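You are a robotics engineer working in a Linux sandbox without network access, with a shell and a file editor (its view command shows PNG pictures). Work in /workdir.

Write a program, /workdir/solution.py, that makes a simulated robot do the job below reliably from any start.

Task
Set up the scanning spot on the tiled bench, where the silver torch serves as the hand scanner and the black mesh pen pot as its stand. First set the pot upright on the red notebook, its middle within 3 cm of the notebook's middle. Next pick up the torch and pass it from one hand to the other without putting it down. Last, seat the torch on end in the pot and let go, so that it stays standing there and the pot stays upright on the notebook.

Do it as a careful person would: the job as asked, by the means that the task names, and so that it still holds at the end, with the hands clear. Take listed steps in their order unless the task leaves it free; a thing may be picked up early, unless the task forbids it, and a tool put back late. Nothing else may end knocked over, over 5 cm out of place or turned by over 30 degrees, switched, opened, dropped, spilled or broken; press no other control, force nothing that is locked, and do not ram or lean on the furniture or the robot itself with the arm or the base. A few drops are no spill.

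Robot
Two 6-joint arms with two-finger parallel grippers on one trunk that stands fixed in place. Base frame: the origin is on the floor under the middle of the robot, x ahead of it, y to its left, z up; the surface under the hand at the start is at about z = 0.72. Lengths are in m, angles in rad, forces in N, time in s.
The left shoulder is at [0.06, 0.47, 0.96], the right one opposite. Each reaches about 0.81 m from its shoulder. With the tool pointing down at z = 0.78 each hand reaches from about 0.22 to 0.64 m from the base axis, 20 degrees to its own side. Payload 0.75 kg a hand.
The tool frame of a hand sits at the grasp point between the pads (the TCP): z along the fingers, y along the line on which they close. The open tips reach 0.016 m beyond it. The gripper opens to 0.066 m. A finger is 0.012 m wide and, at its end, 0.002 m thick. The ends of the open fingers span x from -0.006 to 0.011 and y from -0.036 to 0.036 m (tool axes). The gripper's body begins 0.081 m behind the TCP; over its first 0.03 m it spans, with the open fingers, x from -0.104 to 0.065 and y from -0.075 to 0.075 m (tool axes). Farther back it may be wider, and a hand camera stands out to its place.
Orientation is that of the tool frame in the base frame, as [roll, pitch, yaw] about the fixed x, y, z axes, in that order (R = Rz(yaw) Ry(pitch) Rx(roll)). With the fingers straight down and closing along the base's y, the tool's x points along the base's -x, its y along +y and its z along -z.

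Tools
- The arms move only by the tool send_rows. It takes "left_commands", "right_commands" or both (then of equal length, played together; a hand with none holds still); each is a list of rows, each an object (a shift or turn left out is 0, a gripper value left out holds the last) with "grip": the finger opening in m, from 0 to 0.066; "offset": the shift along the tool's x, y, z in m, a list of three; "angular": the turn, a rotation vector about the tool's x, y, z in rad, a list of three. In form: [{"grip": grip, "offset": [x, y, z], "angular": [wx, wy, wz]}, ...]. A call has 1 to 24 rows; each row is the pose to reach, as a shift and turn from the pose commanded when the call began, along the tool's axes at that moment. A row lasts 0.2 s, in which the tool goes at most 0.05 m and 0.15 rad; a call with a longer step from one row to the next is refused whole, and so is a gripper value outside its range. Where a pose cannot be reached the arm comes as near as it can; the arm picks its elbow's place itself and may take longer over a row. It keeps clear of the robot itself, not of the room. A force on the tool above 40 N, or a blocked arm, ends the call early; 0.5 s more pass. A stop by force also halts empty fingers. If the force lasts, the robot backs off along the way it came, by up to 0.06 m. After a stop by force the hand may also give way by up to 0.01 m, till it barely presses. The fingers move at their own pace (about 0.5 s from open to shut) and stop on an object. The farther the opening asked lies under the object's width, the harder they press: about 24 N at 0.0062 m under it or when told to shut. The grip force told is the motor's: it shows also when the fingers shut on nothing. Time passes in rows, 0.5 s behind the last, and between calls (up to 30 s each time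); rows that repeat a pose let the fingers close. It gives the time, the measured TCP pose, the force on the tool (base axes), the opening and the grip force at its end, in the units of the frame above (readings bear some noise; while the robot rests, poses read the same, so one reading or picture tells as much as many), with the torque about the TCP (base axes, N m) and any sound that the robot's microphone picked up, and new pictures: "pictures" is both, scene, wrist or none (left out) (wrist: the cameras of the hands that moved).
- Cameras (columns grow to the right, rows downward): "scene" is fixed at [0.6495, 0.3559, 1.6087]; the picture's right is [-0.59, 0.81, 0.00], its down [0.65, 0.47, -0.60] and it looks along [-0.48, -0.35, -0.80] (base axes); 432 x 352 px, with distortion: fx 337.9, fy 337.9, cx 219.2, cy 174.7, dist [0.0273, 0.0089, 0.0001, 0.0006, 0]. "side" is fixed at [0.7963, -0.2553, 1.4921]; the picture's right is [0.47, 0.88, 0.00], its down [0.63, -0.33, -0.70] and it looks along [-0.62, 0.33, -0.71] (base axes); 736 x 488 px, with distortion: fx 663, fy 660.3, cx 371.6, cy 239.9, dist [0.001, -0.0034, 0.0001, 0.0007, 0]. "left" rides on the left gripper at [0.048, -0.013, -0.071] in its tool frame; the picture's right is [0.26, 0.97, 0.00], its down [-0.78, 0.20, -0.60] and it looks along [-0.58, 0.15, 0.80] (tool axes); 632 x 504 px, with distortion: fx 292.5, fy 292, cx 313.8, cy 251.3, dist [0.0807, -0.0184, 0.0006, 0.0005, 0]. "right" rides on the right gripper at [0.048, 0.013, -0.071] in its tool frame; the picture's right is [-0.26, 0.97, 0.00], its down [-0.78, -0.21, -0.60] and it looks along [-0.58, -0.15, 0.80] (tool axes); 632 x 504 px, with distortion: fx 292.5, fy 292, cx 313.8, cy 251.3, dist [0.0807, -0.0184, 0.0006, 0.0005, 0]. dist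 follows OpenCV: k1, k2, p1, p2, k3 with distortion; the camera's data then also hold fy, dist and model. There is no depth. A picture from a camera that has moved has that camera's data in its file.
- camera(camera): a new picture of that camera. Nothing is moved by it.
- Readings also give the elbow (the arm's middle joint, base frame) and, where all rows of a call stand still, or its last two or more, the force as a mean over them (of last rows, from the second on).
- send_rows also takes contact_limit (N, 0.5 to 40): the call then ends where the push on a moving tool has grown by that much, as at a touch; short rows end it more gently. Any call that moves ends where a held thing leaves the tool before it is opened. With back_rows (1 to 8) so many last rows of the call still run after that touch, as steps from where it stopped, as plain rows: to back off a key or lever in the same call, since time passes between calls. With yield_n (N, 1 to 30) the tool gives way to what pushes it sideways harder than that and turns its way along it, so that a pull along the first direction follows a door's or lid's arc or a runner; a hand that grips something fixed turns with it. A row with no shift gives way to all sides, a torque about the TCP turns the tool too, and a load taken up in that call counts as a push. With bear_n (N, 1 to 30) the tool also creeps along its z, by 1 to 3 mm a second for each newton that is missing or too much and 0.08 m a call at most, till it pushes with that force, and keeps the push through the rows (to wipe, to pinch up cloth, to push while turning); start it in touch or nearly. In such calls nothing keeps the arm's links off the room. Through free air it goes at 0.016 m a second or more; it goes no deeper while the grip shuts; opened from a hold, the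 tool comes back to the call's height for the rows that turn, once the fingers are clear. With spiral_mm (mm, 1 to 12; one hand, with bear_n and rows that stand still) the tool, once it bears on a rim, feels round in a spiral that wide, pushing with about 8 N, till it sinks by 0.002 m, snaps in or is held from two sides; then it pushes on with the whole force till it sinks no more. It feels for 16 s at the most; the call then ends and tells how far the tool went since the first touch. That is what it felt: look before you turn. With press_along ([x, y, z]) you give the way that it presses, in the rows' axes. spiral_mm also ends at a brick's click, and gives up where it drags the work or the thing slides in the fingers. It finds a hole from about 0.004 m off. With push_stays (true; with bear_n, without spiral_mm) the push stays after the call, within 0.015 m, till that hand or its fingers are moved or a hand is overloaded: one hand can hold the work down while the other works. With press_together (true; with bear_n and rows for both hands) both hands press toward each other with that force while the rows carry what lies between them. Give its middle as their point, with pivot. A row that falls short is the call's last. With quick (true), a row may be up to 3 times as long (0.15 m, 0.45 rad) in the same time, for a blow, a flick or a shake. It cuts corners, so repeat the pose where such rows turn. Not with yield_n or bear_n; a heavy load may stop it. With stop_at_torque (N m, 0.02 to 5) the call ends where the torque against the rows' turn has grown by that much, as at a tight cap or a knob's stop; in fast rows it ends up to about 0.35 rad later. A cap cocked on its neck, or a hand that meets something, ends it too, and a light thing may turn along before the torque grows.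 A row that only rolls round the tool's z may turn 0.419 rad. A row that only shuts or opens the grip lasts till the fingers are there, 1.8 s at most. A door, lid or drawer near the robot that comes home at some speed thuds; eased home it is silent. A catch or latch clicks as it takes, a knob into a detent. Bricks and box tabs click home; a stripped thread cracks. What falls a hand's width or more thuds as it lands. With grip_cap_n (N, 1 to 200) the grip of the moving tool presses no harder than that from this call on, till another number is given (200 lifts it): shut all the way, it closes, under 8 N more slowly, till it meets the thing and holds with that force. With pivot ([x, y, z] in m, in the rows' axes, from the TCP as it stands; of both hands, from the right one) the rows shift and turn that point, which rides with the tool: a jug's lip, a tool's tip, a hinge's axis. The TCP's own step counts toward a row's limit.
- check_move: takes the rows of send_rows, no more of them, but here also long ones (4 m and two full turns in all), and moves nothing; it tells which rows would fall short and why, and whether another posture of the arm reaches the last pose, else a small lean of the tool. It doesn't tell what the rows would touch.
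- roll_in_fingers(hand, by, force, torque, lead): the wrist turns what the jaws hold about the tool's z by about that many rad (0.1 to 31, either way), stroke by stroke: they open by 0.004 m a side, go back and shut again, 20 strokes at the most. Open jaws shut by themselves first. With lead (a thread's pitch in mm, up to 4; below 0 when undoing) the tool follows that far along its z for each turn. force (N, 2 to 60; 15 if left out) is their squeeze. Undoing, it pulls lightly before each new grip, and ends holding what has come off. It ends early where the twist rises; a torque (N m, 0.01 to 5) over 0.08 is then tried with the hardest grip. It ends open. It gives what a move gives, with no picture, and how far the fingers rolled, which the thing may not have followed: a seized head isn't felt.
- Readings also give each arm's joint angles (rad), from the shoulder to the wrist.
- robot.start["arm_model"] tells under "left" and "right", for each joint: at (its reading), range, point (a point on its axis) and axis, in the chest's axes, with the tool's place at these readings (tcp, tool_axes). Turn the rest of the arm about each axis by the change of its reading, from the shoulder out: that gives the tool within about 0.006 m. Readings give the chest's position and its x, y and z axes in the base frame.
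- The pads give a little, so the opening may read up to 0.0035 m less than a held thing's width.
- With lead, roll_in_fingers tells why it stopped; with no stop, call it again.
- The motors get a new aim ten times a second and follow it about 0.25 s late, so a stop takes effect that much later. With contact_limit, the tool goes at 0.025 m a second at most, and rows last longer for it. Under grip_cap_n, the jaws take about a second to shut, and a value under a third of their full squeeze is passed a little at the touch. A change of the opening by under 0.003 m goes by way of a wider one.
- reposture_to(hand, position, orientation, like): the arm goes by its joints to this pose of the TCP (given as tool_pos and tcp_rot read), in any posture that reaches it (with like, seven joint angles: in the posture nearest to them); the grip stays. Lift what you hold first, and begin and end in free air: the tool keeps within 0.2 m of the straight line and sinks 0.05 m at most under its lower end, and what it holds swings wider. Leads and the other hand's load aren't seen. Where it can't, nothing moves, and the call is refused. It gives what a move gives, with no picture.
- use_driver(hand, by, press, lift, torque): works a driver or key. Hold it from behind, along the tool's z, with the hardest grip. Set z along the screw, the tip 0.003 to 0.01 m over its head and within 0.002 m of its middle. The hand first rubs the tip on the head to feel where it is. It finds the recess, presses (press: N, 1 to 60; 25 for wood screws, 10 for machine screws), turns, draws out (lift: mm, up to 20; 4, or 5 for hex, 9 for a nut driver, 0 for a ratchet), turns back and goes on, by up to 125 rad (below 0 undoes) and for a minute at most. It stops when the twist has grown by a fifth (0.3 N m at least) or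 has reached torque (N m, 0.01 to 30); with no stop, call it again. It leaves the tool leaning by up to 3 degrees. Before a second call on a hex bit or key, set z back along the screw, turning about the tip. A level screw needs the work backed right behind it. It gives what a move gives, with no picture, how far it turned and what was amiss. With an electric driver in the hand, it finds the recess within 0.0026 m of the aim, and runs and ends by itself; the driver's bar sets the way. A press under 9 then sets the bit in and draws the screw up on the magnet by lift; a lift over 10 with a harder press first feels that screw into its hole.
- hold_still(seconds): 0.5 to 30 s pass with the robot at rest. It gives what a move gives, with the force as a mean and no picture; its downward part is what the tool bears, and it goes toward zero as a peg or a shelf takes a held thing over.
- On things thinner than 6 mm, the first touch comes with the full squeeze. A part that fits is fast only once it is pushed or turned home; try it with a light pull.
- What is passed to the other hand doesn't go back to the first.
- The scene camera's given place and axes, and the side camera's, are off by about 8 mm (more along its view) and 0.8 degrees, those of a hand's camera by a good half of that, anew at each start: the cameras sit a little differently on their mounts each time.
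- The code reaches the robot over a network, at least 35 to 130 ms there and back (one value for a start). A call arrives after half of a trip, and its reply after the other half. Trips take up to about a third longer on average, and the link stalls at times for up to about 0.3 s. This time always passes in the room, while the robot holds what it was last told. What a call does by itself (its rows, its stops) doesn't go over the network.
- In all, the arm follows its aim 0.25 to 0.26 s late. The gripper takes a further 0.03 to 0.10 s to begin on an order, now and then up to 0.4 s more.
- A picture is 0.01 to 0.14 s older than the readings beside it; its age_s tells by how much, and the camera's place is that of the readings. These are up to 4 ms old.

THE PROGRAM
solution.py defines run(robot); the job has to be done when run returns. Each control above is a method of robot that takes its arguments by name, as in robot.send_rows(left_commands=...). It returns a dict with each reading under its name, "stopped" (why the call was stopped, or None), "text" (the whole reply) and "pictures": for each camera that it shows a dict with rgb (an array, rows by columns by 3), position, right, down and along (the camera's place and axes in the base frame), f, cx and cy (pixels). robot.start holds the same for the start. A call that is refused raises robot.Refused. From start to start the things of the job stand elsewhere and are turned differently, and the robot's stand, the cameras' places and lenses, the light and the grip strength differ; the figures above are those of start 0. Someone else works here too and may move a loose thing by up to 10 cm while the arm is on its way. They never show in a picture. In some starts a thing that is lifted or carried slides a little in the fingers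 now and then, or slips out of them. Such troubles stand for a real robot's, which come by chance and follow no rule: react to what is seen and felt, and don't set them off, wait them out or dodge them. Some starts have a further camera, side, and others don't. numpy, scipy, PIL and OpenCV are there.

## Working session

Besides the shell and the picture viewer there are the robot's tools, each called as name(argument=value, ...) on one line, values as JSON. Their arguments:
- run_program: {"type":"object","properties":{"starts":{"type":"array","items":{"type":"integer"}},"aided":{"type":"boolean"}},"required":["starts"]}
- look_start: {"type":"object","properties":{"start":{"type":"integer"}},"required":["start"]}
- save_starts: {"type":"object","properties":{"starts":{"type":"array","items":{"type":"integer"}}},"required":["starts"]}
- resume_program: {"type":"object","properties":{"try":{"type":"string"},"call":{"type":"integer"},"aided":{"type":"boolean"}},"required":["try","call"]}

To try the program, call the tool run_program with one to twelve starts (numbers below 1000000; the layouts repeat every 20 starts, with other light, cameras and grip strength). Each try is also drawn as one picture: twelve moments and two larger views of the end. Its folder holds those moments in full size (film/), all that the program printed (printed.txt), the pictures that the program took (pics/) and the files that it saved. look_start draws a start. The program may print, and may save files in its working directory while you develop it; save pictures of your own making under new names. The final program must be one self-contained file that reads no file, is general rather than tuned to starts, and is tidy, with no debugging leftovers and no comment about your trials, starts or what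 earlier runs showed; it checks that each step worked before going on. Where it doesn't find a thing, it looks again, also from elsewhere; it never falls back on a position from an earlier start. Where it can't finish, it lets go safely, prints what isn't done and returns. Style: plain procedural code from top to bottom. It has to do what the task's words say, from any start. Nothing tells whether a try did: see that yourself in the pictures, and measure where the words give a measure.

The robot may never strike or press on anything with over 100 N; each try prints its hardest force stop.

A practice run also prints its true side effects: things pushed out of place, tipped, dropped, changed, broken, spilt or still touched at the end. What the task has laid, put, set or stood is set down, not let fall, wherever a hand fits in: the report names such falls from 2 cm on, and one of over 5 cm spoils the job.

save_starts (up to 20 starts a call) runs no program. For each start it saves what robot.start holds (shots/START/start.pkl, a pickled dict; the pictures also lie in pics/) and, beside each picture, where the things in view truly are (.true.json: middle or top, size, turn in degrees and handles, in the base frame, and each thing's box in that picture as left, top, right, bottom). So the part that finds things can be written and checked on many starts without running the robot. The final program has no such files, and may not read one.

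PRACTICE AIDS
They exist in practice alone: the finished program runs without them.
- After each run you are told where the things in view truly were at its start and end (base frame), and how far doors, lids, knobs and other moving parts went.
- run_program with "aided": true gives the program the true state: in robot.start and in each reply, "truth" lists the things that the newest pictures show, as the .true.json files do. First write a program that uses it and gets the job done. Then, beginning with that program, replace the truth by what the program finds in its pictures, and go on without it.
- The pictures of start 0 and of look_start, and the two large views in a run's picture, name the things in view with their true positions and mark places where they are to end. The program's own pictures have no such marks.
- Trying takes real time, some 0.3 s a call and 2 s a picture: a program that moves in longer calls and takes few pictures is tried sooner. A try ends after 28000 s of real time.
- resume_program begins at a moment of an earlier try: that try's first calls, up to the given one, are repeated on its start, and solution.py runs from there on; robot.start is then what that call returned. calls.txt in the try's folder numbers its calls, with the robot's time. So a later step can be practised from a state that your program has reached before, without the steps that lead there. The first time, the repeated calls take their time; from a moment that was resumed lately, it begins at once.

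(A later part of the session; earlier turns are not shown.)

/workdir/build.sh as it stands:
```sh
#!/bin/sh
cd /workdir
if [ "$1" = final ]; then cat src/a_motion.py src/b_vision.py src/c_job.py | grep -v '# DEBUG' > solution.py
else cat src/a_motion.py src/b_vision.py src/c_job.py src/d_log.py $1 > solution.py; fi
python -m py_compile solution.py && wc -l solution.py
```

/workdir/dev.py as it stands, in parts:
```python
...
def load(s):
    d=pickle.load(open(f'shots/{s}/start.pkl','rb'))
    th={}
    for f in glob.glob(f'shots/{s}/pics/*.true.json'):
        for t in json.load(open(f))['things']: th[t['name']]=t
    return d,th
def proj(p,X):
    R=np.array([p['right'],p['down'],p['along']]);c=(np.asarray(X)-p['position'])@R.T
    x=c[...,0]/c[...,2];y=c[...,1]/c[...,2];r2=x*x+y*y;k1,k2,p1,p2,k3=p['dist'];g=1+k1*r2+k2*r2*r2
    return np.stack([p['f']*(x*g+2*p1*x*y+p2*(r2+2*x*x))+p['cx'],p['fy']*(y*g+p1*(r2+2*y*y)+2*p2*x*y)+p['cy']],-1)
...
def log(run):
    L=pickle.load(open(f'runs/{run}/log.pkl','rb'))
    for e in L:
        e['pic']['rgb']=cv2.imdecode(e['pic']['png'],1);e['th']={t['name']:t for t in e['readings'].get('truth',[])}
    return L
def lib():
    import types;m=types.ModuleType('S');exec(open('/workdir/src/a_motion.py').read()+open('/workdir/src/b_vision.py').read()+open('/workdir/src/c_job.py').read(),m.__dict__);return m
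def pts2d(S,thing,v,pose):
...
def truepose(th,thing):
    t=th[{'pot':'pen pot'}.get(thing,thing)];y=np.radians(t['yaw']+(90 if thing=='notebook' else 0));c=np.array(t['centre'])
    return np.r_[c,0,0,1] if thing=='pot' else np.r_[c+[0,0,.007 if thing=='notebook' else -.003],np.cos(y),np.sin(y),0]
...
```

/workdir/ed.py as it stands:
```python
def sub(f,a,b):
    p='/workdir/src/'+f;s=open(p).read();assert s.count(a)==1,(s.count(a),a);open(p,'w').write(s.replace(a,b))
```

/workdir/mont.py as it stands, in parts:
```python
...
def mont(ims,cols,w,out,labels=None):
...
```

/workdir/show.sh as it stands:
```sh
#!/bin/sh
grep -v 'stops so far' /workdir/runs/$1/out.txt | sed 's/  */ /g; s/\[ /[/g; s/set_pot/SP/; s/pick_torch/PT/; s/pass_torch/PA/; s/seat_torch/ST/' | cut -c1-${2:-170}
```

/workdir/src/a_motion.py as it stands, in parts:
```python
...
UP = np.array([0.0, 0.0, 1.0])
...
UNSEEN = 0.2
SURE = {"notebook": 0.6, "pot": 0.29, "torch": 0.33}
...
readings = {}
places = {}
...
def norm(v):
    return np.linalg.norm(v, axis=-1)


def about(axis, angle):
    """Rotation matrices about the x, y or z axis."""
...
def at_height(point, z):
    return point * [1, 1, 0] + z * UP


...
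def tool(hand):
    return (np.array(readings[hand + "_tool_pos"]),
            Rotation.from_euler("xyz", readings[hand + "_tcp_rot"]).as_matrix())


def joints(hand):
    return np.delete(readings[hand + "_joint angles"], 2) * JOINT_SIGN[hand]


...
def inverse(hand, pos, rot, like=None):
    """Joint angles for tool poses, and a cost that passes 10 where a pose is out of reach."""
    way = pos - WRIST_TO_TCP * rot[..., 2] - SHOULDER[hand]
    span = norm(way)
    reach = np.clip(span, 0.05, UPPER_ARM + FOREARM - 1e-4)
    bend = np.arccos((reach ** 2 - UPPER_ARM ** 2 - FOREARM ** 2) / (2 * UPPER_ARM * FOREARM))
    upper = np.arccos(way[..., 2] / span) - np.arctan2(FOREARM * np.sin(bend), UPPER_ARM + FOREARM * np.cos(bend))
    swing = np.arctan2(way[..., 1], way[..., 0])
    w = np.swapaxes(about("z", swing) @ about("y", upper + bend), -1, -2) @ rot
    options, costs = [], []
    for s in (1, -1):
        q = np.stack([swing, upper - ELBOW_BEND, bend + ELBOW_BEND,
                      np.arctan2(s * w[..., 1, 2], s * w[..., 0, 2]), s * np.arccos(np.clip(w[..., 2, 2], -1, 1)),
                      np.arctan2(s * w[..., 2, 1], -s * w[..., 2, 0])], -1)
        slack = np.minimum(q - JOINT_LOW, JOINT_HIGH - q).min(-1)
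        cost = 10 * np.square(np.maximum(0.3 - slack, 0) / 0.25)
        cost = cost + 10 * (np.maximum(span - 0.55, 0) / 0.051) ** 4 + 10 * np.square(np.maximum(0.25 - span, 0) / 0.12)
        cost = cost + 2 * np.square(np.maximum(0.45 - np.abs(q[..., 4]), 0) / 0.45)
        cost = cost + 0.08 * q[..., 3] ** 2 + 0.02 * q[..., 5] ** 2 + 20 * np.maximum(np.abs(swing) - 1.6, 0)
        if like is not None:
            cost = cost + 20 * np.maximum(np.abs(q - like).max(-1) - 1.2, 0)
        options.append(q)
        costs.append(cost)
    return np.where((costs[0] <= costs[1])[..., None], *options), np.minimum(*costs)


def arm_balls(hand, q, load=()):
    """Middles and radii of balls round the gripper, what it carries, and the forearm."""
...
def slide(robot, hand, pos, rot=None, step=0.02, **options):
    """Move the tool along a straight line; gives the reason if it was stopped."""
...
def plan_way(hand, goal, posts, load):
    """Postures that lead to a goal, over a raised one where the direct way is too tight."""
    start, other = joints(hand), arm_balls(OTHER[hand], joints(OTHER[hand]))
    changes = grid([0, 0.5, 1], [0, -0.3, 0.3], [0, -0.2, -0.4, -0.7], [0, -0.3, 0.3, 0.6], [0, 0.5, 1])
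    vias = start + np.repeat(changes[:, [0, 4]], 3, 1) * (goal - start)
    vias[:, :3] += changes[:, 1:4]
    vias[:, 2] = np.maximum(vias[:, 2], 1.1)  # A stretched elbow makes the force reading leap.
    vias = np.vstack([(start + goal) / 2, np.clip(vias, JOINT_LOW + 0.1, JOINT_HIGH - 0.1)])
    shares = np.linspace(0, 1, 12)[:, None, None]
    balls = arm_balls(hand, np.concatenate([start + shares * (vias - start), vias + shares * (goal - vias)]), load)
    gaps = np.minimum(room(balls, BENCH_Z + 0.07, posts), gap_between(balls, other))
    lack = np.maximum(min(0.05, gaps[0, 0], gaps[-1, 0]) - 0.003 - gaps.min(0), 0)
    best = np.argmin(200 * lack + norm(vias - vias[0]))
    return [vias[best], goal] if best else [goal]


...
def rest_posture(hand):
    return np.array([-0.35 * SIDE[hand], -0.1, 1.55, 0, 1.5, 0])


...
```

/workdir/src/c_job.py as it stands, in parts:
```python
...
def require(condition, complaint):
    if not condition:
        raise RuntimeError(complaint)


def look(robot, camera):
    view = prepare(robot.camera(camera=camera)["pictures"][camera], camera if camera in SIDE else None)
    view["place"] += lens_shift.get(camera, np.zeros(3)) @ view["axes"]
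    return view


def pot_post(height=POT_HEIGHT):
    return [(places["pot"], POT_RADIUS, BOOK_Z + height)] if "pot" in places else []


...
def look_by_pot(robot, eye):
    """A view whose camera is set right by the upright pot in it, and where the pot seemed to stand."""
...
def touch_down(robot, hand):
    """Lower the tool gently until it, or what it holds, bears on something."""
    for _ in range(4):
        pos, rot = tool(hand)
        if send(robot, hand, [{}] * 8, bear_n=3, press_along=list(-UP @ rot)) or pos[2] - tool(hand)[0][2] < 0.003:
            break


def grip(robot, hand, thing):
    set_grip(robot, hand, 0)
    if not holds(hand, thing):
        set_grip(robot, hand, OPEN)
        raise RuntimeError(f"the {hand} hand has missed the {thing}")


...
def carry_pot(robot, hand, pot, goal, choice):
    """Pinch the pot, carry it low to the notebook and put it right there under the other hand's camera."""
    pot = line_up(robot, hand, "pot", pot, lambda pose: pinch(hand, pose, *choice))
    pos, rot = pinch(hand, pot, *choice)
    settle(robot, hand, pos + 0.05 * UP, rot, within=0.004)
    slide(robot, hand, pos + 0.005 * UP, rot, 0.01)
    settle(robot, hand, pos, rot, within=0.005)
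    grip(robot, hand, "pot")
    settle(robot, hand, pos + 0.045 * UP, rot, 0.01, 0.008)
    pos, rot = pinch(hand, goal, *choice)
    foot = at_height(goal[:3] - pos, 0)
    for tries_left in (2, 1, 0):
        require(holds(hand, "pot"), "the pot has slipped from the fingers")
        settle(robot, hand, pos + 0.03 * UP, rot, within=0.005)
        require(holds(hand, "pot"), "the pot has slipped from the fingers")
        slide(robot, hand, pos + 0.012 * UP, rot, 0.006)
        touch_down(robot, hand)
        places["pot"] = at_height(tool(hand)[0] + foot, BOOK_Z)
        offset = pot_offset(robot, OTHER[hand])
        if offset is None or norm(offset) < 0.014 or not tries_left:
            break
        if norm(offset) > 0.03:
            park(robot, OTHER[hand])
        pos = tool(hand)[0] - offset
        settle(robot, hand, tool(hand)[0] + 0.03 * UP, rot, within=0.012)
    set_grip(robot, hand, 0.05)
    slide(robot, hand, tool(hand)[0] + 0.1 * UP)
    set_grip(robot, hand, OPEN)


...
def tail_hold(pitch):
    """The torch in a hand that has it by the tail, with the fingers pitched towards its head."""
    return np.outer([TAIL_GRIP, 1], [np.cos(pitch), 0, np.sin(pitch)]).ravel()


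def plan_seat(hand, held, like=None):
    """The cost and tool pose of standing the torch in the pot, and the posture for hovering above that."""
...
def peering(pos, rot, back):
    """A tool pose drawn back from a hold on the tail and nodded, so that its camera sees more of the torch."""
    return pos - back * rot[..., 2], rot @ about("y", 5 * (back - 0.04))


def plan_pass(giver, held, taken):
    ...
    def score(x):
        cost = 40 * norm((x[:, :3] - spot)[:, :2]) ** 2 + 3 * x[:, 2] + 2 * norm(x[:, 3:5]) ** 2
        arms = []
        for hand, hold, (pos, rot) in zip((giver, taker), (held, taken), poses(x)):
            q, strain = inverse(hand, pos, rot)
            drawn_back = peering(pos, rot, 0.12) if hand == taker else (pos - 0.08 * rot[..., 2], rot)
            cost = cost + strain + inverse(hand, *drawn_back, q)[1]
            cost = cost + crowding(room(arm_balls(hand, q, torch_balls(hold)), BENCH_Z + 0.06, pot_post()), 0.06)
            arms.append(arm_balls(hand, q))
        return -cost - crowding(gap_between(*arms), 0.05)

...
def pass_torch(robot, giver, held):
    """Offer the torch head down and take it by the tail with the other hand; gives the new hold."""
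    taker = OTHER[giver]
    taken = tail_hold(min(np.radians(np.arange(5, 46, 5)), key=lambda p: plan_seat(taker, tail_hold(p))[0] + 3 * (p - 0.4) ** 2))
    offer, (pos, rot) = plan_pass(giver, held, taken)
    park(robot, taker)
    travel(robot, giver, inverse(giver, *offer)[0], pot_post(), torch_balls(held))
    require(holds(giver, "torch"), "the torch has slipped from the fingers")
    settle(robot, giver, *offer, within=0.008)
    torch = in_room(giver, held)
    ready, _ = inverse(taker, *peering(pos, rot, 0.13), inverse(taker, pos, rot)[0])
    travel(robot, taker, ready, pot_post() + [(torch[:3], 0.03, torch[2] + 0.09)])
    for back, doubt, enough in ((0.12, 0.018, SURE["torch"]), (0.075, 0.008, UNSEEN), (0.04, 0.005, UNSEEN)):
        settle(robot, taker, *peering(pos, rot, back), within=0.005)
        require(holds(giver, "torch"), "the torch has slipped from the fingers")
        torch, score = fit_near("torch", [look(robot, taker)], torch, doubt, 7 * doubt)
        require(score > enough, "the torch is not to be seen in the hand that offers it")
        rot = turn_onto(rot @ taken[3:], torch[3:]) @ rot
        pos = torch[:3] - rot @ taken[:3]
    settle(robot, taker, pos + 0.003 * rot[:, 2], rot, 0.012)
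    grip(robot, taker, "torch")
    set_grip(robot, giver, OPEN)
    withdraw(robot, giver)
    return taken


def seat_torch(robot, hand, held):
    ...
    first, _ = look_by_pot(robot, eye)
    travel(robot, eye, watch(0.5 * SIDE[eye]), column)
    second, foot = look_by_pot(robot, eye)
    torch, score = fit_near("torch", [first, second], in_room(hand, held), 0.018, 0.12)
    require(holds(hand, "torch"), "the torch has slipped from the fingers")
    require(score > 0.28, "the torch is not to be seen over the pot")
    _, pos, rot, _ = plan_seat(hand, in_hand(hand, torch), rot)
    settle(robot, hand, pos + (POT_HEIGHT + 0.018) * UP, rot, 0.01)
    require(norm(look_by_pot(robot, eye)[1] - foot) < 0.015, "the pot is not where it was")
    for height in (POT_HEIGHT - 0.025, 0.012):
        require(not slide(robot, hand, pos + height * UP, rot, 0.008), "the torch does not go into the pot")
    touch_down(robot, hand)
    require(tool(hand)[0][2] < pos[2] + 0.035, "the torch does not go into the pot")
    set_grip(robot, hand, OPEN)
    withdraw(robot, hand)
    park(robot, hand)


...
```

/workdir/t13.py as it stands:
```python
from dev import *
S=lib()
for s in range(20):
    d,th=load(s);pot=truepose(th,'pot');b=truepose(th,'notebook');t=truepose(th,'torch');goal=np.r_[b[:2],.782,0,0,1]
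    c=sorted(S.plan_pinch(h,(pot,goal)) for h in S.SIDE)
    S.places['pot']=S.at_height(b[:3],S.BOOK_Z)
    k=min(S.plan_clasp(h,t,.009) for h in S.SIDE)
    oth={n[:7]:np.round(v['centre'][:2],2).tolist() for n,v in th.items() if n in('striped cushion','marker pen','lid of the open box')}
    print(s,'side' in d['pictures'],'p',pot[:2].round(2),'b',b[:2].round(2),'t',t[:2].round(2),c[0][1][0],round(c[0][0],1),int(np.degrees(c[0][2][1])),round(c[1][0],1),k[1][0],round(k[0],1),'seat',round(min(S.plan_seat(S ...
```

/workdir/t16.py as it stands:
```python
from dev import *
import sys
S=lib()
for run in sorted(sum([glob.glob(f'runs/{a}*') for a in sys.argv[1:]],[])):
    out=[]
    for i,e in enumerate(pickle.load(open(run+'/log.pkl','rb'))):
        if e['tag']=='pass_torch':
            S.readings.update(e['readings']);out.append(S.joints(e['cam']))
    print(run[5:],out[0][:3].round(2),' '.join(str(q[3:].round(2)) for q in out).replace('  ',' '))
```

```bash
cd /workdir && python - <<'E'
from ed import sub
sub('c_job.py','''    """A tool pose drawn back from a hold on the tail and nodded, so that its camera sees more of the torch."""
    return pos - back * rot[..., 2], rot @ about("y", 5 * (back - 0.04))''','''    """A tool pose drawn back from a hold on the tail, and lowered so that its camera sees more of the torch."""
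    return pos + rot @ [0.7 * (back - 0.04), 0, -back], rot''')
sub('c_job.py','peering(pos, rot, 0.12) if hand','peering(pos, rot, 0.13) if hand')
sub('c_job.py','*peering(pos, rot, 0.13), inverse','*peering(pos, rot, 0.14), inverse')
sub('c_job.py','((0.12, 0.018, SURE["torch"]), (0.075, 0.008, UNSEEN), (0.04, 0.005, UNSEEN))','((0.13, 0.018, SURE["torch"]), (0.08, 0.008, UNSEEN), (0.045, 0.005, UNSEEN))')
sub('c_job.py','''    grip(robot, taker, "torch")
''','''    require(norm(tool(taker)[0] - pos) < 0.012, "the other hand does not get to the torch")
    grip(robot, taker, "torch")
''')
sub('a_motion.py','''            cost = cost + 20 * np.maximum(np.abs(q - like).max(-1) - 1.2, 0)
''','''            cost = cost + 20 * np.maximum(np.abs(q - like).max(-1) - 1.2, 0) + 15 * (q[..., 4] * like[..., 4] < 0.015)
''')
sub('a_motion.py','''    """Joint angles for tool poses, and a cost that passes 10 where a pose is out of reach."""''','''    """Joint angles for tool poses, and a cost that passes 10 where a pose is out of reach (by sliding from like)."""''')
E
python t13.py | awk -F'seat' '{printf "%s ", substr($2,1,5)}'; cat > t17.py <<'E'
from dev import *
S=lib()
for s in (6,9,4):
    d,th=load(s);b=truepose(th,'notebook');S.places['pot']=S.at_height(b[:3],S.BOOK_Z)
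    for p in range(5,46,10):
        c,pos,rot,ab=S.plan_seat('right',S.tail_hold(np.radians(p)));print(s,p,round(c,1),ab.round(2),S.inverse('right',pos,rot)[0].round(2))
E
echo; python t17.py
```

```text
 0.1   0.1   0.1   0.1   0.2   0.1   22.4  0.1   0.1   8.5   0.1   0.1   0.1   0.1   0.4   0.1   0.1   0.1   0.1   0.1  
6 5 22.4 [ 0.91  1.    0.74 -0.   -0.08 -0.  ] [ 0.91  1.23  0.73 -0.   -0.3   0.  ]
6 15 29.1 [ 0.87  1.04  0.55 -2.51 -0.31  2.49] [ 0.87  1.21  0.65 -1.42 -0.18  1.37]
6 25 53.2 [ 0.91  1.14  0.23  0.    0.63 -0.  ] [ 0.91  1.22  0.51  0.    0.27 -0.  ]
6 35 139.3 [ 0.91  1.1   0.23 -0.    0.85 -0.  ] [ 0.91  1.31  0.23 -0.    0.63 -0.  ]
6 45 376.3 [ 0.91  1.07  0.23 -0.    1.05 -0.  ] [ 0.91  1.27  0.23 -0.    0.85 -0.  ]
9 5 8.8 [ 1.21  0.9   0.93  0.   -0.18  0.  ] [ 1.21  1.14  0.92  0.   -0.41  0.  ]
9 15 9.4 [ 1.15  0.92  0.78 -2.11 -0.26  2.07] [ 1.15  1.11  0.86 -1.06 -0.26  0.98]
9 25 12.6 [ 1.21  0.96  0.59 -0.    0.45  0.  ] [ 1.21  1.09  0.79 -0.    0.13 -0.  ]
9 35 54.2 [1.21 1.1  0.23 0.   0.85 0.  ] [1.21 1.17 0.52 0.   0.49 0.  ]
9 45 192.3 [ 1.21  1.07  0.23  0.    1.06 -0.  ] [ 1.21  1.27  0.23  0.    0.85 -0.  ]
4 5 0.2 [ 1.22  0.68  1.36 -0.26 -0.39  0.23] [ 1.22  0.94  1.36 -0.16 -0.65  0.12]
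4 15 0.5 [ 1.12  0.7   1.2  -1.51 -0.46  1.37] [ 1.12  0.93  1.25 -1.02 -0.55  0.81]
4 25 0.5 [ 1.1   0.75  0.99  1.06  0.63 -1.24] [ 1.1   0.93  1.11  1.5   0.54 -1.77]
4 35 0.5 [ 1.16  0.74  0.91  0.52  0.63 -0.64] [ 1.16  0.88  1.1   0.92  0.37 -1.09]
4 45 3.5 [1.24 0.82 0.67 0.   0.87 0.  ] [ 1.24  0.9   0.97  0.    0.49 -0.  ]
```

```bash
cd /workdir && python - <<'E'
from ed import sub
sub('c_job.py','''    for _ in range(4):
        pos, rot = tool(hand)
        if send''','''    for _ in range(7):
        pos, rot = tool(hand)
        if send''')
sub('c_job.py','''    require(norm(look_by_pot(robot, eye)[1] - foot) < 0.015, "the pot is not where it was")
''','''    require(norm((tool(hand)[0] - pos)[:2]) < 0.009, "the torch does not get over the pot")
    require(norm(look_by_pot(robot, eye)[1] - foot) < 0.015, "the pot is not where it was")
''')
E
./build.sh
```

```text
978 solution.py
```

run_program(starts=[54,55,57,66,49,58], aided=true)

```text
start 54: the program ran to its end; ended at 175 s after 113 calls; force stops 6, the hardest at 40 N; side effects: none; picture: runs/012_start54/film.png
truly, at the start (base frame, m): pen pot middle [0.327, -0.144, 0.769], turned -146.0 degrees; notebook middle [0.483, 0.097, 0.726], turned 116.0 degrees; torch middle [0.631, 0.243, 0.742], turned 101.0 degrees; low wooden cupboard middle [0.237, -1.173, 0.95], turned -135.0 degrees; striped cushion middle [0.582, -0.309, 0.75]
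truly, at the end (base frame, m): pen pot middle [0.48, 0.105, 0.782], turned -137.0 degrees; notebook middle [0.483, 0.097, 0.726], turned 116.0 degrees; torch middle [0.481, 0.099, 0.819], turned -51.0 degrees; low wooden cupboard middle [0.237, -1.173, 0.95], turned -135.0 degrees; striped cushion middle [0.582, -0.309, 0.75]; marker pen middle [0.677, 0.356, 0.729], turned -45.0 degrees
truly, parts that move: first lid wing of the open box turns from 90 (shut) to 0 (open) degrees: 6 at the start, 6 to 6 on the way, 6 at the end; first side wall of the open box turns from 90 (shut) to 0 (open) degrees: 90 at the start, 90 to 90 on the way, 90 at the end; first front ear of the open box turns from 90 (shut) to 0 (open) degrees: 90 at the start, 90 to 90 on the way, 90 at the end; tuck flap of the open box turns from 90 (shut) to 0 (open) degrees: 4 at the start, 4 to 4 on the way, 4 at the end; first back ear of the open box turns from 90 (shut) to 0 (open) degrees: 90 at the start, 90 to 90 on the way, 90 at the end; lid of the open box turns from 90 (shut) to -10 (open) degrees: -8 at the start, -8 to -8 on the way, -8 at the end; rim fold of the open box turns from 90 (shut) to 0 (open) degrees: 90 at the start, 90 to 90 on the way, 90 at the end; front wall of the open box turns from 90 (shut) to 0 (open) degrees: 90 at the start, 90 to 90 on the way, 90 at the end
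  69.7 STOP stopped (right hand): the force on the tool passed its limit at 40 N (the readings are from after the sto
  71.0 STOP stopped (right hand): the force on the tool passed its limit at 40 N (the readings are from after the sto
  72.3 STOP stopped (right hand): the force on the tool passed its limit at 40 N (the readings are from after the sto
  82.5 STOP stopped (right hand): the force on the tool passed its limit at 40 N (the readings are from after the sto
  84.4 STOP stopped (right hand): the force on the tool passed its limit at 40 N (the readings are from after the sto
  89.2 STOP stopped (right hand): the force on the tool passed its limit at 40 N (the readings are from after the sto
Done.

start 55: the program ran to its end; ended at 159 s after 103 calls; force stops 0; side effects: none; picture: runs/012_start55/film.png
truly, at the start (base frame, m): pen pot middle [0.317, -0.293, 0.769], turned 21.0 degrees; notebook middle [0.489, -0.003, 0.726], turned 165.0 degrees; torch middle [0.708, 0.161, 0.742], turned 139.0 degrees; low wooden cupboard middle [0.272, -1.208, 0.95], turned -135.0 degrees; striped cushion middle [0.618, -0.344, 0.75]
truly, at the end (base frame, m): pen pot middle [0.489, 0.005, 0.782], turned 40.0 degrees; notebook middle [0.489, -0.003, 0.726], turned 165.0 degrees; torch middle [0.483, 0.015, 0.819], turned -83.0 degrees; low wooden cupboard middle [0.272, -1.208, 0.95], turned -135.0 degrees; striped cushion middle [0.618, -0.344, 0.75]
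truly, parts that move: first lid wing of the open box turns from 90 (shut) to 0 (open) degrees: 6 at the start, 6 to 6 on the way, 6 at the end; first side wall of the open box turns from 90 (shut) to 0 (open) degrees: 90 at the start, 90 to 90 on the way, 90 at the end; tuck flap of the open box turns from 90 (shut) to 0 (open) degrees: 4 at the start, 4 to 4 on the way, 4 at the end; lid of the open box turns from 90 (shut) to -10 (open) degrees: -8 at the start, -8 to -8 on the way, -8 at the end; rim fold of the open box turns from 90 (shut) to 0 (open) degrees: 90 at the start, 90 to 90 on the way, 90 at the end; locking flap of the open box turns from 90 (shut) to 0 (open) degrees: 90 at the start, 90 to 90 on the way, 90 at the end; back wall of the open box turns from 90 (shut) to 0 (open) degrees: 90 at the start, 90 to 90 on the way, 90 at the end; first front ear of the open box turns from 90 (shut) to 0 (open) degrees: 90 at the start, 90 to 90 on the way, 90 at the end
Done.

start 57: the program ran to its end; ended at 238 s after 156 calls; force stops 0; side effects: none; picture: runs/012_start57/film.png
truly, at the start (base frame, m): pen pot middle [0.326, -0.168, 0.769], turned -113.0 degrees; notebook middle [0.349, 0.132, 0.726], turned -82.0 degrees; torch middle [0.299, 0.383, 0.742], turned -110.0 degrees; low wooden cupboard middle [1.047, -0.712, 0.95], turned -90.0 degrees; marker pen middle [0.33, 0.493, 0.729], turned 0.0 degrees; striped cushion middle [0.68, 0.144, 0.75]
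truly, at the end (base frame, m): pen pot middle [0.345, 0.136, 0.782], turned -91.0 degrees; notebook middle [0.349, 0.132, 0.726], turned -81.0 degrees; torch middle [0.349, 0.136, 0.819], turned 156.0 degrees; low wooden cupboard middle [1.047, -0.712, 0.95], turned -90.0 degrees; marker pen middle [0.33, 0.493, 0.729], turned 0.0 degrees
truly, parts that move: first lid wing of the open box turns from 90 (shut) to 0 (open) degrees: 6 at the start, 6 to 6 on the way, 6 at the end; first side wall of the open box turns from 90 (shut) to 0 (open) degrees: 90 at the start, 90 to 90 on the way, 90 at the end
  94.2 STOP stopped in row 8 (left hand): the held thing left the tool; the commanded pose is now the measured one
Trying again: the torch has slipped from the fingers.
 132.3 STOP stopped in row 8 (left hand): the held thing left the tool; the commanded pose is now the measured one
Trying again: the torch has slipped from the fingers.
Done.

start 66: the program ran to its end; ended at 142 s after 97 calls; force stops 0; side effects: none; picture: runs/012_start66/film.png
truly, at the start (base frame, m): pen pot middle [0.33, -0.078, 0.769], turned -175.0 degrees; notebook middle [0.536, 0.147, 0.726], turned -112.0 degrees; torch middle [0.716, 0.23, 0.742], turned -69.0 degrees; low wooden cupboard middle [0.237, -1.173, 0.95], turned -135.0 degrees; striped cushion middle [0.582, -0.309, 0.75]
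truly, at the end (base frame, m): pen pot middle [0.532, 0.13, 0.782], turned -149.0 degrees; notebook middle [0.536, 0.147, 0.726], turned -112.0 degrees; torch middle [0.532, 0.135, 0.819], turned -76.0 degrees; low wooden cupboard middle [0.237, -1.173, 0.95], turned -135.0 degrees; striped cushion middle [0.582, -0.309, 0.75]
truly, parts that move: first lid wing of the open box turns from 90 (shut) to 0 (open) degrees: 6 at the start, 6 to 6 on the way, 6 at the end; first side wall of the open box turns from 90 (shut) to 0 (open) degrees: 90 at the start, 90 to 90 on the way, 90 at the end; lid of the open box turns from 90 (shut) to -10 (open) degrees: -8 at the start, -8 to -8 on the way, -8 at the end; tuck flap of the open box turns from 90 (shut) to 0 (open) degrees: 4 at the start, 4 to 4 on the way, 4 at the end; rim fold of the open box turns from 90 (shut) to 0 (open) degrees: 90 at the start, 90 to 90 on the way, 90 at the end; locking flap of the open box turns from 90 (shut) to 0 (open) degrees: 90 at the start, 90 to 90 on the way, 90 at the end; front wall of the open box turns from 90 (shut) to 0 (open) degrees: 90 at the start, 90 to 90 on the way, 90 at the end; back wall of the open box turns from 90 (shut) to 0 (open) degrees: 90 at the start, 90 to 90 on the way, 90 at the end
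Done.

start 49: the program ran to its end; ended at 162 s after 112 calls; force stops 0; side effects: none; picture: runs/012_start49/film.png
truly, at the start (base frame, m): pen pot middle [0.317, 0.052, 0.769], turned -166.0 degrees; notebook middle [0.328, 0.242, 0.726], turned -62.0 degrees; torch middle [0.336, 0.443, 0.742], turned -153.0 degrees; low wooden cupboard middle [1.047, -0.662, 0.95], turned -90.0 degrees; marker pen middle [0.33, 0.546, 0.729], turned 0.0 degrees; first lid wing of the open box middle [0.373, 0.844, 0.819], turned to 6.0 degrees (shut 90.0, open 0.0)
truly, at the end (base frame, m): pen pot middle [0.339, 0.245, 0.782], turned -144.0 degrees; notebook middle [0.328, 0.242, 0.726], turned -62.0 degrees; torch middle [0.339, 0.246, 0.819], turned -49.0 degrees; low wooden cupboard middle [1.047, -0.662, 0.95], turned -90.0 degrees; marker pen middle [0.33, 0.546, 0.729], turned 0.0 degrees; upper wooden drawer middle [0.722, -0.659, 1.063], slid to 0.0 (shut 0.0, open 0.28)
truly, parts that move: first lid wing of the open box turns from 90 (shut) to 0 (open) degrees: 6 at the start, 6 to 6 on the way, 6 at the end; upper wooden drawer slides from 0 (shut) to 280 (open) mm: 0 at the start, 0 to 0 on the way, 0 at the end; first side wall of the open box turns from 90 (shut) to 0 (open) degrees: 90 at the start, 90 to 90 on the way, 90 at the end
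Trying again: the torch is not where it was.
Done.

start 58: the program ran to its end; ended at 153 s after 108 calls; force stops 0; side effects: none; picture: runs/012_start58/film.png
truly, at the start (base frame, m): pen pot middle [0.234, -0.31, 0.769], turned 126.0 degrees; notebook middle [0.417, -0.016, 0.726], turned -126.0 degrees; torch middle [0.545, 0.074, 0.742], turned 139.0 degrees; low wooden cupboard middle [0.272, -1.208, 0.95], turned -135.0 degrees; striped cushion middle [0.618, -0.344, 0.75]
truly, at the end (base frame, m): pen pot middle [0.401, -0.008, 0.782], turned 137.0 degrees; notebook middle [0.417, -0.015, 0.726], turned -126.0 degrees; torch middle [0.389, 0.001, 0.819], turned -62.0 degrees; low wooden cupboard middle [0.272, -1.208, 0.95], turned -135.0 degrees; striped cushion middle [0.618, -0.344, 0.75]
truly, parts that move: first lid wing of the open box turns from 90 (shut) to 0 (open) degrees: 6 at the start, 6 to 6 on the way, 6 at the end; first side wall of the open box turns from 90 (shut) to 0 (open) degrees: 90 at the start, 90 to 90 on the way, 90 at the end
Trying again: the pot is not where it was.
Done.
```

```bash
cd /workdir && ./show.sh 012_start54 110 | sed 's/ t\[[^]]*\]t[0-9]*//' | grep -v 'FIT' | sed -n 4,52p; echo; ./show.sh 012_start57 130 | sed 's/ p\[[^]]*\]t[0-9]*//' | grep -B3 -A3 'STOP'; python t16.py 012; grep -h 'pass_torch torch' runs/012*/out.txt | awk '{printf "%s ", $6}'
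```

```text
 5.5 SP>find>look_at>travel repo l [433 160 985] g66.1 F[-14 10 -2] p[327 -144 769]t0 
 9.9 SP>find>park>travel repo l [408 341 1094] g66.1 F[15 -5 6] p[327 -144 769]t0 
 11.4 SP>find>look_at>travel repo r [297 -217 1024] g65.7 F[11 11 4] p[327 -144 769]t0 
 PLAN plan_pinch [6.96, 'left', [1.0, 0.785, 0.349]]
 PLAN plan_pinch [4.736, 'right', [1.0, 0.698, 0.349]]
 15.7 SP>carry_pot>line_up>travel repo r [290 -194 908] g65.7 F[7 10 -4] p[327 -144 769]t0 
 16.9 SP>carry_pot>line_up>settle rows r [288 -195 888] g65.7 F[1 0 4] p[327 -144 769]t0 
 18.0 SP>carry_pot>line_up>settle rows r [289 -197 879] g65.7 F[1 1 5] p[327 -144 769]t0 
 20.1 SP>carry_pot>line_up>settle rows r [283 -166 844] g65.7 F[-7 -9 5] p[327 -144 769]t0 
 21.1 SP>carry_pot>line_up>settle rows r [281 -159 847] g65.7 F[-3 -7 0] p[327 -144 769]t0 
 23.4 SP>carry_pot>settle rows r [293 -118 856] g65.7 F[-7 -10 2] p[327 -144 769]t0 
 24.4 SP>carry_pot>settle rows r [293 -118 850] g65.7 F[-8 -8 5] p[327 -144 769]t0 
 26.3 SP>carry_pot rows r [297 -115 809] g65.7 F[-1 1 6] p[327 -144 769]t0 
 27.3 SP>carry_pot>settle rows r [294 -118 802] g65.7 F[2 2 4] p[327 -144 769]t0 
 28.9 SP>carry_pot>grip rows r [294 -117 802] g7.4 F[1 2 6] p[330 -144 770]t2 
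 30.8 SP>carry_pot>settle rows r [289 -123 829] g7.0 F[6 4 -9] p[320 -148 796]t2 
 32.0 SP>carry_pot>settle rows r [292 -120 843] g6.8 F[0 0 -8] p[322 -146 810]t1 
 35.6 SP>carry_pot>settle rows r [444 97 871] g6.8 F[-18 -23 0] p[472 69 833]t1 
 36.9 SP>carry_pot>settle rows r [441 99 851] g6.8 F[-18 -23 0] p[468 70 814]t1 
 38.5 SP>carry_pot rows r [442 100 836] g6.8 F[4 4 5] p[469 72 799]t1 
 40.7 SP>carry_pot>touch_down rows r [442 102 820] g6.8 F[-3 -2 8] p[471 73 782]t0 
 42.9 SP>carry_pot>touch_down rows r [443 102 820] g6.7 F[2 1 8] p[471 74 782]t0 
 44.5 SP>carry_pot>pot_offset>look_at>travel repo l [371 198 1002] g66.1 F[2 -1 6] p[471 74 782]t0 t[631 243 7
 PLAN pot_offset [-0.006 -0.031 -0. ]
 47.2 SP>carry_pot>park>travel repo l [405 342 1088] g66.1 F[0 0 -9] p[472 74 782]t0 
 48.5 SP>carry_pot>settle rows r [439 96 819] g5.7 F[-1 -2 -5] p[468 69 782]t0 
 49.7 SP>carry_pot>settle rows r [442 100 835] g5.6 F[7 8 -8] p[470 74 798]t1 
 50.7 SP>carry_pot>settle rows r [444 104 854] g5.6 F[21 24 -7] p[474 79 817]t3 
 51.9 SP>carry_pot>settle rows r [450 136 879] g5.8 F[-19 -26 0] p[480 112 842]t5 
 53.1 SP>carry_pot>settle rows r [449 135 849] g5.8 F[-22 -29 0] p[477 109 811]t3 
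 54.6 SP>carry_pot rows r [449 135 837] g5.8 F[4 7 4] p[478 110 799]t3 
 56.8 SP>carry_pot>touch_down rows r [449 136 822] g5.7 F[-12 -16 8] p[479 110 784]t3 
 59.0 SP>carry_pot>touch_down rows r [449 136 822] g5.7 F[-4 -4 8] p[479 111 784]t4 
 60.7 SP>carry_pot>pot_offset>look_at>travel repo l [372 226 994] g66.1 F[8 -6 3] p[479 111 784]t4 t[631 243 7
 PLAN pot_offset [0.004 0.01 -0. ]
 63.4 SP>carry_pot rows r [449 136 818] g50.0 F[9 10 6] p[481 109 782]t0 
 65.4 SP>carry_pot rows r [450 136 899] g50.4 F[6 8 -3] p[480 106 782]t0 
 66.8 SP>carry_pot rows r [449 134 911] g65.5 F[-5 -8 1] p[480 106 782]t0 
 69.7 SP>park>travel repo r [578 111 1146] g65.5 F[15 26 20] p[480 106 782]t0 STOP stopped (r
 71.0 SP>park>travel repo r [580 114 1133] g65.5 F[11 31 14] p[480 106 782]t0 STOP stopped (r
 72.3 SP>pot_offset>look_at>travel repo l [370 226 993] g66.1 F[-2 2 0] p[480 106 782]t0 STOP
 73.3 SP>pot_offset>look_at>travel repo l [370 226 994] g66.1 F[-2 2 -4] p[480 106 782]t0 
 PLAN pot_offset [0.003 0.005 -0. ]
 82.5 PT>find>park>travel repo r [590 114 1088] g65.5 F[-4 6 -2] p[480 106 782]t0 STOP stoppe
 84.4 PT>find>park>travel repo r [596 104 1118] g65.5 F[-20 19 7] p[480 106 782]t0 STOP stopp
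 86.4 PT>find>look_at>travel repo l [561 286 990] g66.1 F[-21 8 -6] p[480 106 782]t0 
 PLAN plan_clasp [2.766, 'left', [0.009, 3.142, 0.349, 0.262]]
 PLAN plan_clasp [3396.132, 'right', [-0.011, 0.0, 0.785, -0.436]]
 89.2 PT>park>travel repo r [566 124 1150] g65.5 F[-7 8 2] p[480 106 782]t0 STOP stopped (rig

 89.5 PT>touch_down rows l [292 378 738] g65.6 F[0 2 9] t[299 383 742]t0 
 90.6 PT rows l [287 378 743] g65.6 F[8 -1 -13] t[299 383 742]t0 
 92.0 PT>grip rows l [286 378 743] g27.4 F[9 0 -6] t[290 386 743]t6 
 94.2 PT rows l [291 383 857] g0.0 F[2 0 6] t[268 394 740]t72 STOP stopped in row 8 (left hand): the held thing l
Trying again: the torch has slipped from the fingers.
 96.0 withdraw rows l [292 394 930] g0.0 F[1 -1 -10] t[268 394 740]t72 
 98.4 withdraw rows l [292 394 930] g65.8 F[-2 0 -2] t[268 394 740]t72 
--
 127.5 PT>touch_down rows l [267 388 740] g65.2 F[2 4 16] t[268 394 740]t72 
 128.6 PT rows l [262 387 744] g65.8 F[8 0 -14] t[268 394 740]t72 
 130.2 PT>grip rows l [261 387 744] g28.1 F[8 -1 -7] t[261 396 741]t75 
 132.3 PT rows l [268 396 862] g0.1 F[2 2 6] t[255 402 738]t108 STOP stopped in row 8 (left hand): the held thing
Trying again: the torch has slipped from the fingers.
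 134.2 withdraw rows l [279 414 931] g0.1 F[1 -1 -9] t[255 402 738]t108 
 136.6 withdraw rows l [279 414 932] g66.0 F[-4 0 -2] t[255 402 738]t108 
012_start49 [1.09 0.42 2.42] [ 0.01 -1.27 0.08] [ 0.07 -0.72 0.02] [ 0.02 -0.61 0.02]
012_start54 [ 0.72 -0.    2.49] [-0.48 -0.69 0.36] [-0.23 -0.97 0.19] [-0.18 -0.85 0.19]
012_start55 [0.14 0.13 2.48] [-1.17 -1.41 0.64] [-1.08 -1.19 0.64] [-1.  -1.11 0.68]
012_start57 [0.51 0.34 2.48] [-0.98 -1.33 0.19] [-0.88 -1.07 0.29] [-0.83 -0.94 0.36]
012_start58 [ 0.91 -0.96  2.37] [ 0.01 0.7 -0.01] [-0.19 0.58 0.22] [-0.1  0.51 0.1 ]
012_start66 [0.94 0.45 2.42] [ 0.01 -1.31 0.06] [ 0.02 -1.16 0.19] [ 0.02 -1.03 0.19]
0.48 0.44 0.38 0.48 0.40 0.38 0.40 0.41 0.41 0.43 0.41 0.39 0.40 0.37 0.36 0.51 0.45 0.40 
```

```bash
cd /workdir && cat > t18.py <<'E'
from dev import *
S=lib();L=pickle.load(open('runs/012_start54/log.pkl','rb'))
for i in (8,9,10,13,14):
    e=L[i];S.readings.update(e['readings']);print(i,e['readings']['time'],e['tag'],S.joints('right').round(2),S.joints('left').round(2))
S.readings.update(L[9]['readings']);pos,rot=S.tool('right')
q,c=S.inverse('right',np.array([.449,.134,.911]),rot);print(q,c)
S.readings['right_joint angles']=np.insert(q,2,0);S.places['pot']=np.array([.48,.106,.733])
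print(S.plan_way('right',S.rest_posture('right'),S.pot_post(.167),()))
E
python t18.py; ./show.sh 012_start54 110 | sed 's/ t\[[^]]*\]t[0-9]*//' | grep -v 'FIT' | sed -n 53,55p; ls runs/012_start54/film
```

```text
8 44.5 set_pot>carry_pot>pot_offset>look_at [ 0.92  0.99  0.94 -2.71 -0.57  2.5 ] [-0.71 -0.03  1.85 -0.02  0.95  0.04]
9 60.7 set_pot>carry_pot>pot_offset>look_at [ 0.94  1.17  0.56 -2.83 -0.75  2.66] [-0.66 -0.07  1.92 -0.02  0.94  0.04]
10 73.3 set_pot>pot_offset>look_at [ 0.84  1.17  0.18 -3.03 -0.3   2.99] [-0.66 -0.07  1.92 -0.02  0.94  0.04]
13 86.4 pick_torch>find>look_at [ 0.8   1.14  0.17 -2.85 -0.22  2.92] [-0.35  0.52  1.06 -0.01  1.4   0.03]
14 96.5 pick_torch>line_up [ 0.35 -0.07  1.55 -0.    1.5   0.  ] [-0.32  0.74  1.33 -0.27  0.69  1.26]
[ 0.93991544  1.10381504  0.39838607  0.25832543  0.97244386 -0.40239745] 16.903561005169415
[array([ 0.35, -0.1 ,  1.55,  0.  ,  1.5 ,  0.  ])]
 93.4 PT>park>travel repo r [408 -343 1093] g65.5 F[15 6 6] p[480 106 782]t0 
 95.2 PT>line_up>travel repo l [607 250 849] g66.1 F[4 -1 5] p[480 106 782]t0 
 96.5 PT>line_up>settle rows l [606 252 816] g66.1 F[1 -1 5] p[480 106 782]t0 
00_0s.png
01_11s.png
02_23s.png
03_41s.png
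04_53s.png
05_71s.png
06_83s.png
07_100s.png
08_113s.png
09_135s.png
10_152s.png
11_175s.png
```

```bash
cd /workdir && python - <<'E'
from ed import sub
sub('a_motion.py','''    balls = arm_balls(hand, np.concatenate([start + shares * (vias - start), vias + shares * (goal - vias)]), load)
''','''    ways = np.concatenate([start + shares * (vias - start), vias + shares * (goal - vias)])
    balls = arm_balls(hand, ways, load)
''')
sub('a_motion.py','''    vias[:, 2] = np.maximum(vias[:, 2], 1.1)  # A stretched elbow makes the force reading leap.
''','''    vias[:, 2] = np.maximum(vias[:, 2], 1.1)
''')
sub('a_motion.py','''    best = np.argmin(200 * lack + norm(vias - vias[0]))
''','''    # Turning the wrist of a stretched arm makes the force reading leap.
    stretched = (np.maximum(0.9 - ways[1:, :, 2], 0) * norm(np.diff(ways[..., 3:], axis=0))).sum(0)
    best = np.argmin(200 * lack + 10 * stretched + norm(vias - vias[0]))
''')
sub('c_job.py','''    slide(robot, hand, tool(hand)[0] + 0.1 * UP)
''','''    slide(robot, hand, tool(hand)[0] + 0.06 * UP - 0.045 * rot[:, 2])
''')
E
cat > x_lift.py <<'E'
def _run(robot):
    readings.update(robot.start);h='left';pos,rot=tool(h)
    look(robot,h);look(robot,'side')
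    for k in range(6):
        slide(robot,h,tool(h)[0]+0.03*UP);look(robot,h)
        if k==1: look(robot,'side')
E
./build.sh x_lift.py; grep -n ' 92.0 s\| 130.2 s' runs/012_start57/calls.txt;  ./show.sh 011_start57 130 | sed 's/ p\[[^]]*\]t[0-9]*//' | grep -B2 -A1 'PT>grip'; for r in runs/01[012]*; do ./show.sh ${r#runs/} | sed 's/ p\[[^]]*\]t[0-9]*//' | grep -B2 -A1 'PT>grip' | grep -v '^--' | sed 's/.*rows . //; s/F\[[^]]*\]//' | awk '{printf "%s %s %s | ", $3,$4,$7} NR%4==0{print ""}' | sed "s/^/${r#runs/} /"; done
```

```text
987 solution.py
60:60 92.0 s send_rows
88:88 130.2 s send_rows
 93.0 PT>touch_down rows l [292 378 738] g65.6 F[0 2 10] t[299 383 742]t0 
 94.0 PT rows l [288 378 744] g65.6 F[10 -1 -13] t[299 383 742]t0 
 95.4 PT>grip rows l [286 378 744] g28.2 F[10 0 -6] t[291 386 743]t4 
 98.2 PT rows l [292 386 924] g28.2 F[2 -2 -13] t[295 390 924]t4 
010_start30 737] g65.0 742]t0 | 739] g66.0 742]t0 | 740] g26.4 742]t1 | 924] g26.4 927]t1 | 
010_start31 742] g65.9 742]t0 | 741] g65.8 742]t0 | 741] g26.8 742]t1 | 909] g26.8 910]t3 | 
010_start33 737] g66.1 742]t0 | 736] g66.1 742]t0 | 736] g29.1 742]t1 | 894] g27.4 900]t1 | 
010_start34 752] g66.1 742]t0 | 751] g65.6 742]t0 | 751] g27.9 742]t3 | 909] g27.9 898]t5 | 
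010_start36 737] g64.9 742]t0 | 737] g65.9 742]t0 | 738] g26.0 742]t1 | 911] g26.0 916]t1 | 
010_start37 738] g66.1 742]t0 | 744] g66.2 742]t0 | 744] g28.3 742]t1 | 924] g28.3 924]t1 | 
011_start34 752] g66.1 742]t0 | 752] g65.6 742]t0 | 750] g27.7 742]t1 | 910] g27.7 901]t4 | 
011_start38 742] g66.1 742]t0 | 742] g66.1 742]t0 | 742] g26.6 742]t1 | 907] g26.6 907]t2 | 
011_start39 738] g65.7 742]t0 | 738] g65.7 742]t0 | 738] g26.1 742]t0 | 904] g26.1 909]t2 | 
011_start46 748] g65.5 742]t0 | 747] g64.8 742]t0 | 744] g28.6 742]t0 | 887] g28.6 885]t2 | 
011_start55 742] g65.8 742]t0 | 742] g65.8 742]t0 | 740] g32.3 742]t0 | 895] g31.9 897]t1 | 
011_start57 738] g65.6 742]t0 | 744] g65.6 742]t0 | 744] g28.2 743]t4 | 924] g28.2 924]t4 | 
012_start49 739] g65.7 742]t0 | 741] g65.8 742]t0 | 741] g27.1 742]t2 | 923] g27.1 924]t3 | 
012_start54 752] g66.1 742]t0 | 751] g65.8 742]t0 | 751] g28.1 742]t2 | 911] g28.1 901]t4 | 
012_start55 742] g65.9 742]t0 | 742] g65.5 742]t0 | 740] g33.3 742]t0 | 896] g32.7 899]t1 | 
012_start57 738] g65.6 742]t0 | 743] g65.6 742]t0 | 743] g27.4 743]t6 | 857] g0.0 740]t72 | 
012_start57 740] g65.2 740]t72 | 744] g65.8 740]t72 | 744] g28.1 741]t75 | 862] g0.1 738]t108 | 
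012_start57 744] g65.6 738]t108 | 749] g65.8 738]t108 | 749] g28.2 739]t112 | 927] g28.2 918]t112 | 
012_start58 742] g65.9 742]t0 | 742] g66.0 742]t0 | 742] g26.8 742]t0 | 906] g26.8 906]t2 | 
012_start66 748] g65.9 742]t0 | 748] g65.2 742]t0 | 746] g29.1 743]t7 | 884] g29.1 881]t9 | 
```

resume_program(try="012_start57", call=60, aided=true)

```text
start 57: the program ran to its end; ended at 101 s after 15 calls; force stops 0; side effects: none; picture: runs/013_start57/film.png
truly, at the start (base frame, m): pen pot middle [0.326, -0.168, 0.769], turned -113.0 degrees; notebook middle [0.349, 0.132, 0.726], turned -82.0 degrees; torch middle [0.299, 0.383, 0.742], turned -110.0 degrees; low wooden cupboard middle [1.047, -0.712, 0.95], turned -90.0 degrees; marker pen middle [0.33, 0.493, 0.729], turned 0.0 degrees; striped cushion middle [0.68, 0.144, 0.75]
truly, at the end (base frame, m): pen pot middle [0.345, 0.136, 0.782], turned -91.0 degrees; notebook middle [0.349, 0.132, 0.726], turned -81.0 degrees; torch middle [0.291, 0.384, 0.742], turned -109.0 degrees; low wooden cupboard middle [1.047, -0.712, 0.95], turned -90.0 degrees; marker pen middle [0.33, 0.493, 0.729], turned 0.0 degrees; first lid wing of the open box middle [0.373, 0.794, 0.819], turned to 6.0 degrees (shut 90.0, open 0.0)
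truly, parts that move: first lid wing of the open box turns from 90 (shut) to 0 (open) degrees: 6 at the start, 6 to 6 on the way, 6 at the end; first side wall of the open box turns from 90 (shut) to 0 (open) degrees: 90 at the start, 90 to 90 on the way, 90 at the end
  95.3 STOP stopped in row 1 (left hand): the held thing left the tool; the commanded pose is now the measured one
```

```bash
cd /workdir && ./show.sh 013_start57 120| sed 's/ p\[[^]]*\]t[0-9]*//'; python - <<'E'
from dev import *
L=log('013_start57');ims=[]
for i in (0,2,3,1):
    e=L[i];im=e['pic']['rgb'][...,::-1]
    if e['cam']=='side':
        u,v=proj(e['pic'],[.29,.386,.75]).astype(int);im=im[max(v-50,0):v+50,u-62:u+62]
    ims.append(im)
mont(ims,4,380,'v/a.png')
E
```

```text
 94.4 rows l [286 379 772] g0.0 F[5 -1 -11] t[291 384 742]t0 
 95.3 rows l [286 379 774] g0.0 F[-2 1 5] t[291 384 742]t0 STOP stopped in row 1 (left hand): the held 
 96.8 rows l [280 380 796] g0.0 F[-2 2 -12] t[291 384 742]t0 
 98.2 rows l [280 380 827] g0.0 F[0 0 -13] t[291 384 742]t0 
 99.5 rows l [281 380 856] g0.0 F[0 -1 -12] t[291 384 742]t0 
 100.8 rows l [281 380 886] g0.0 F[1 -1 -10] t[291 384 742]t0 
```

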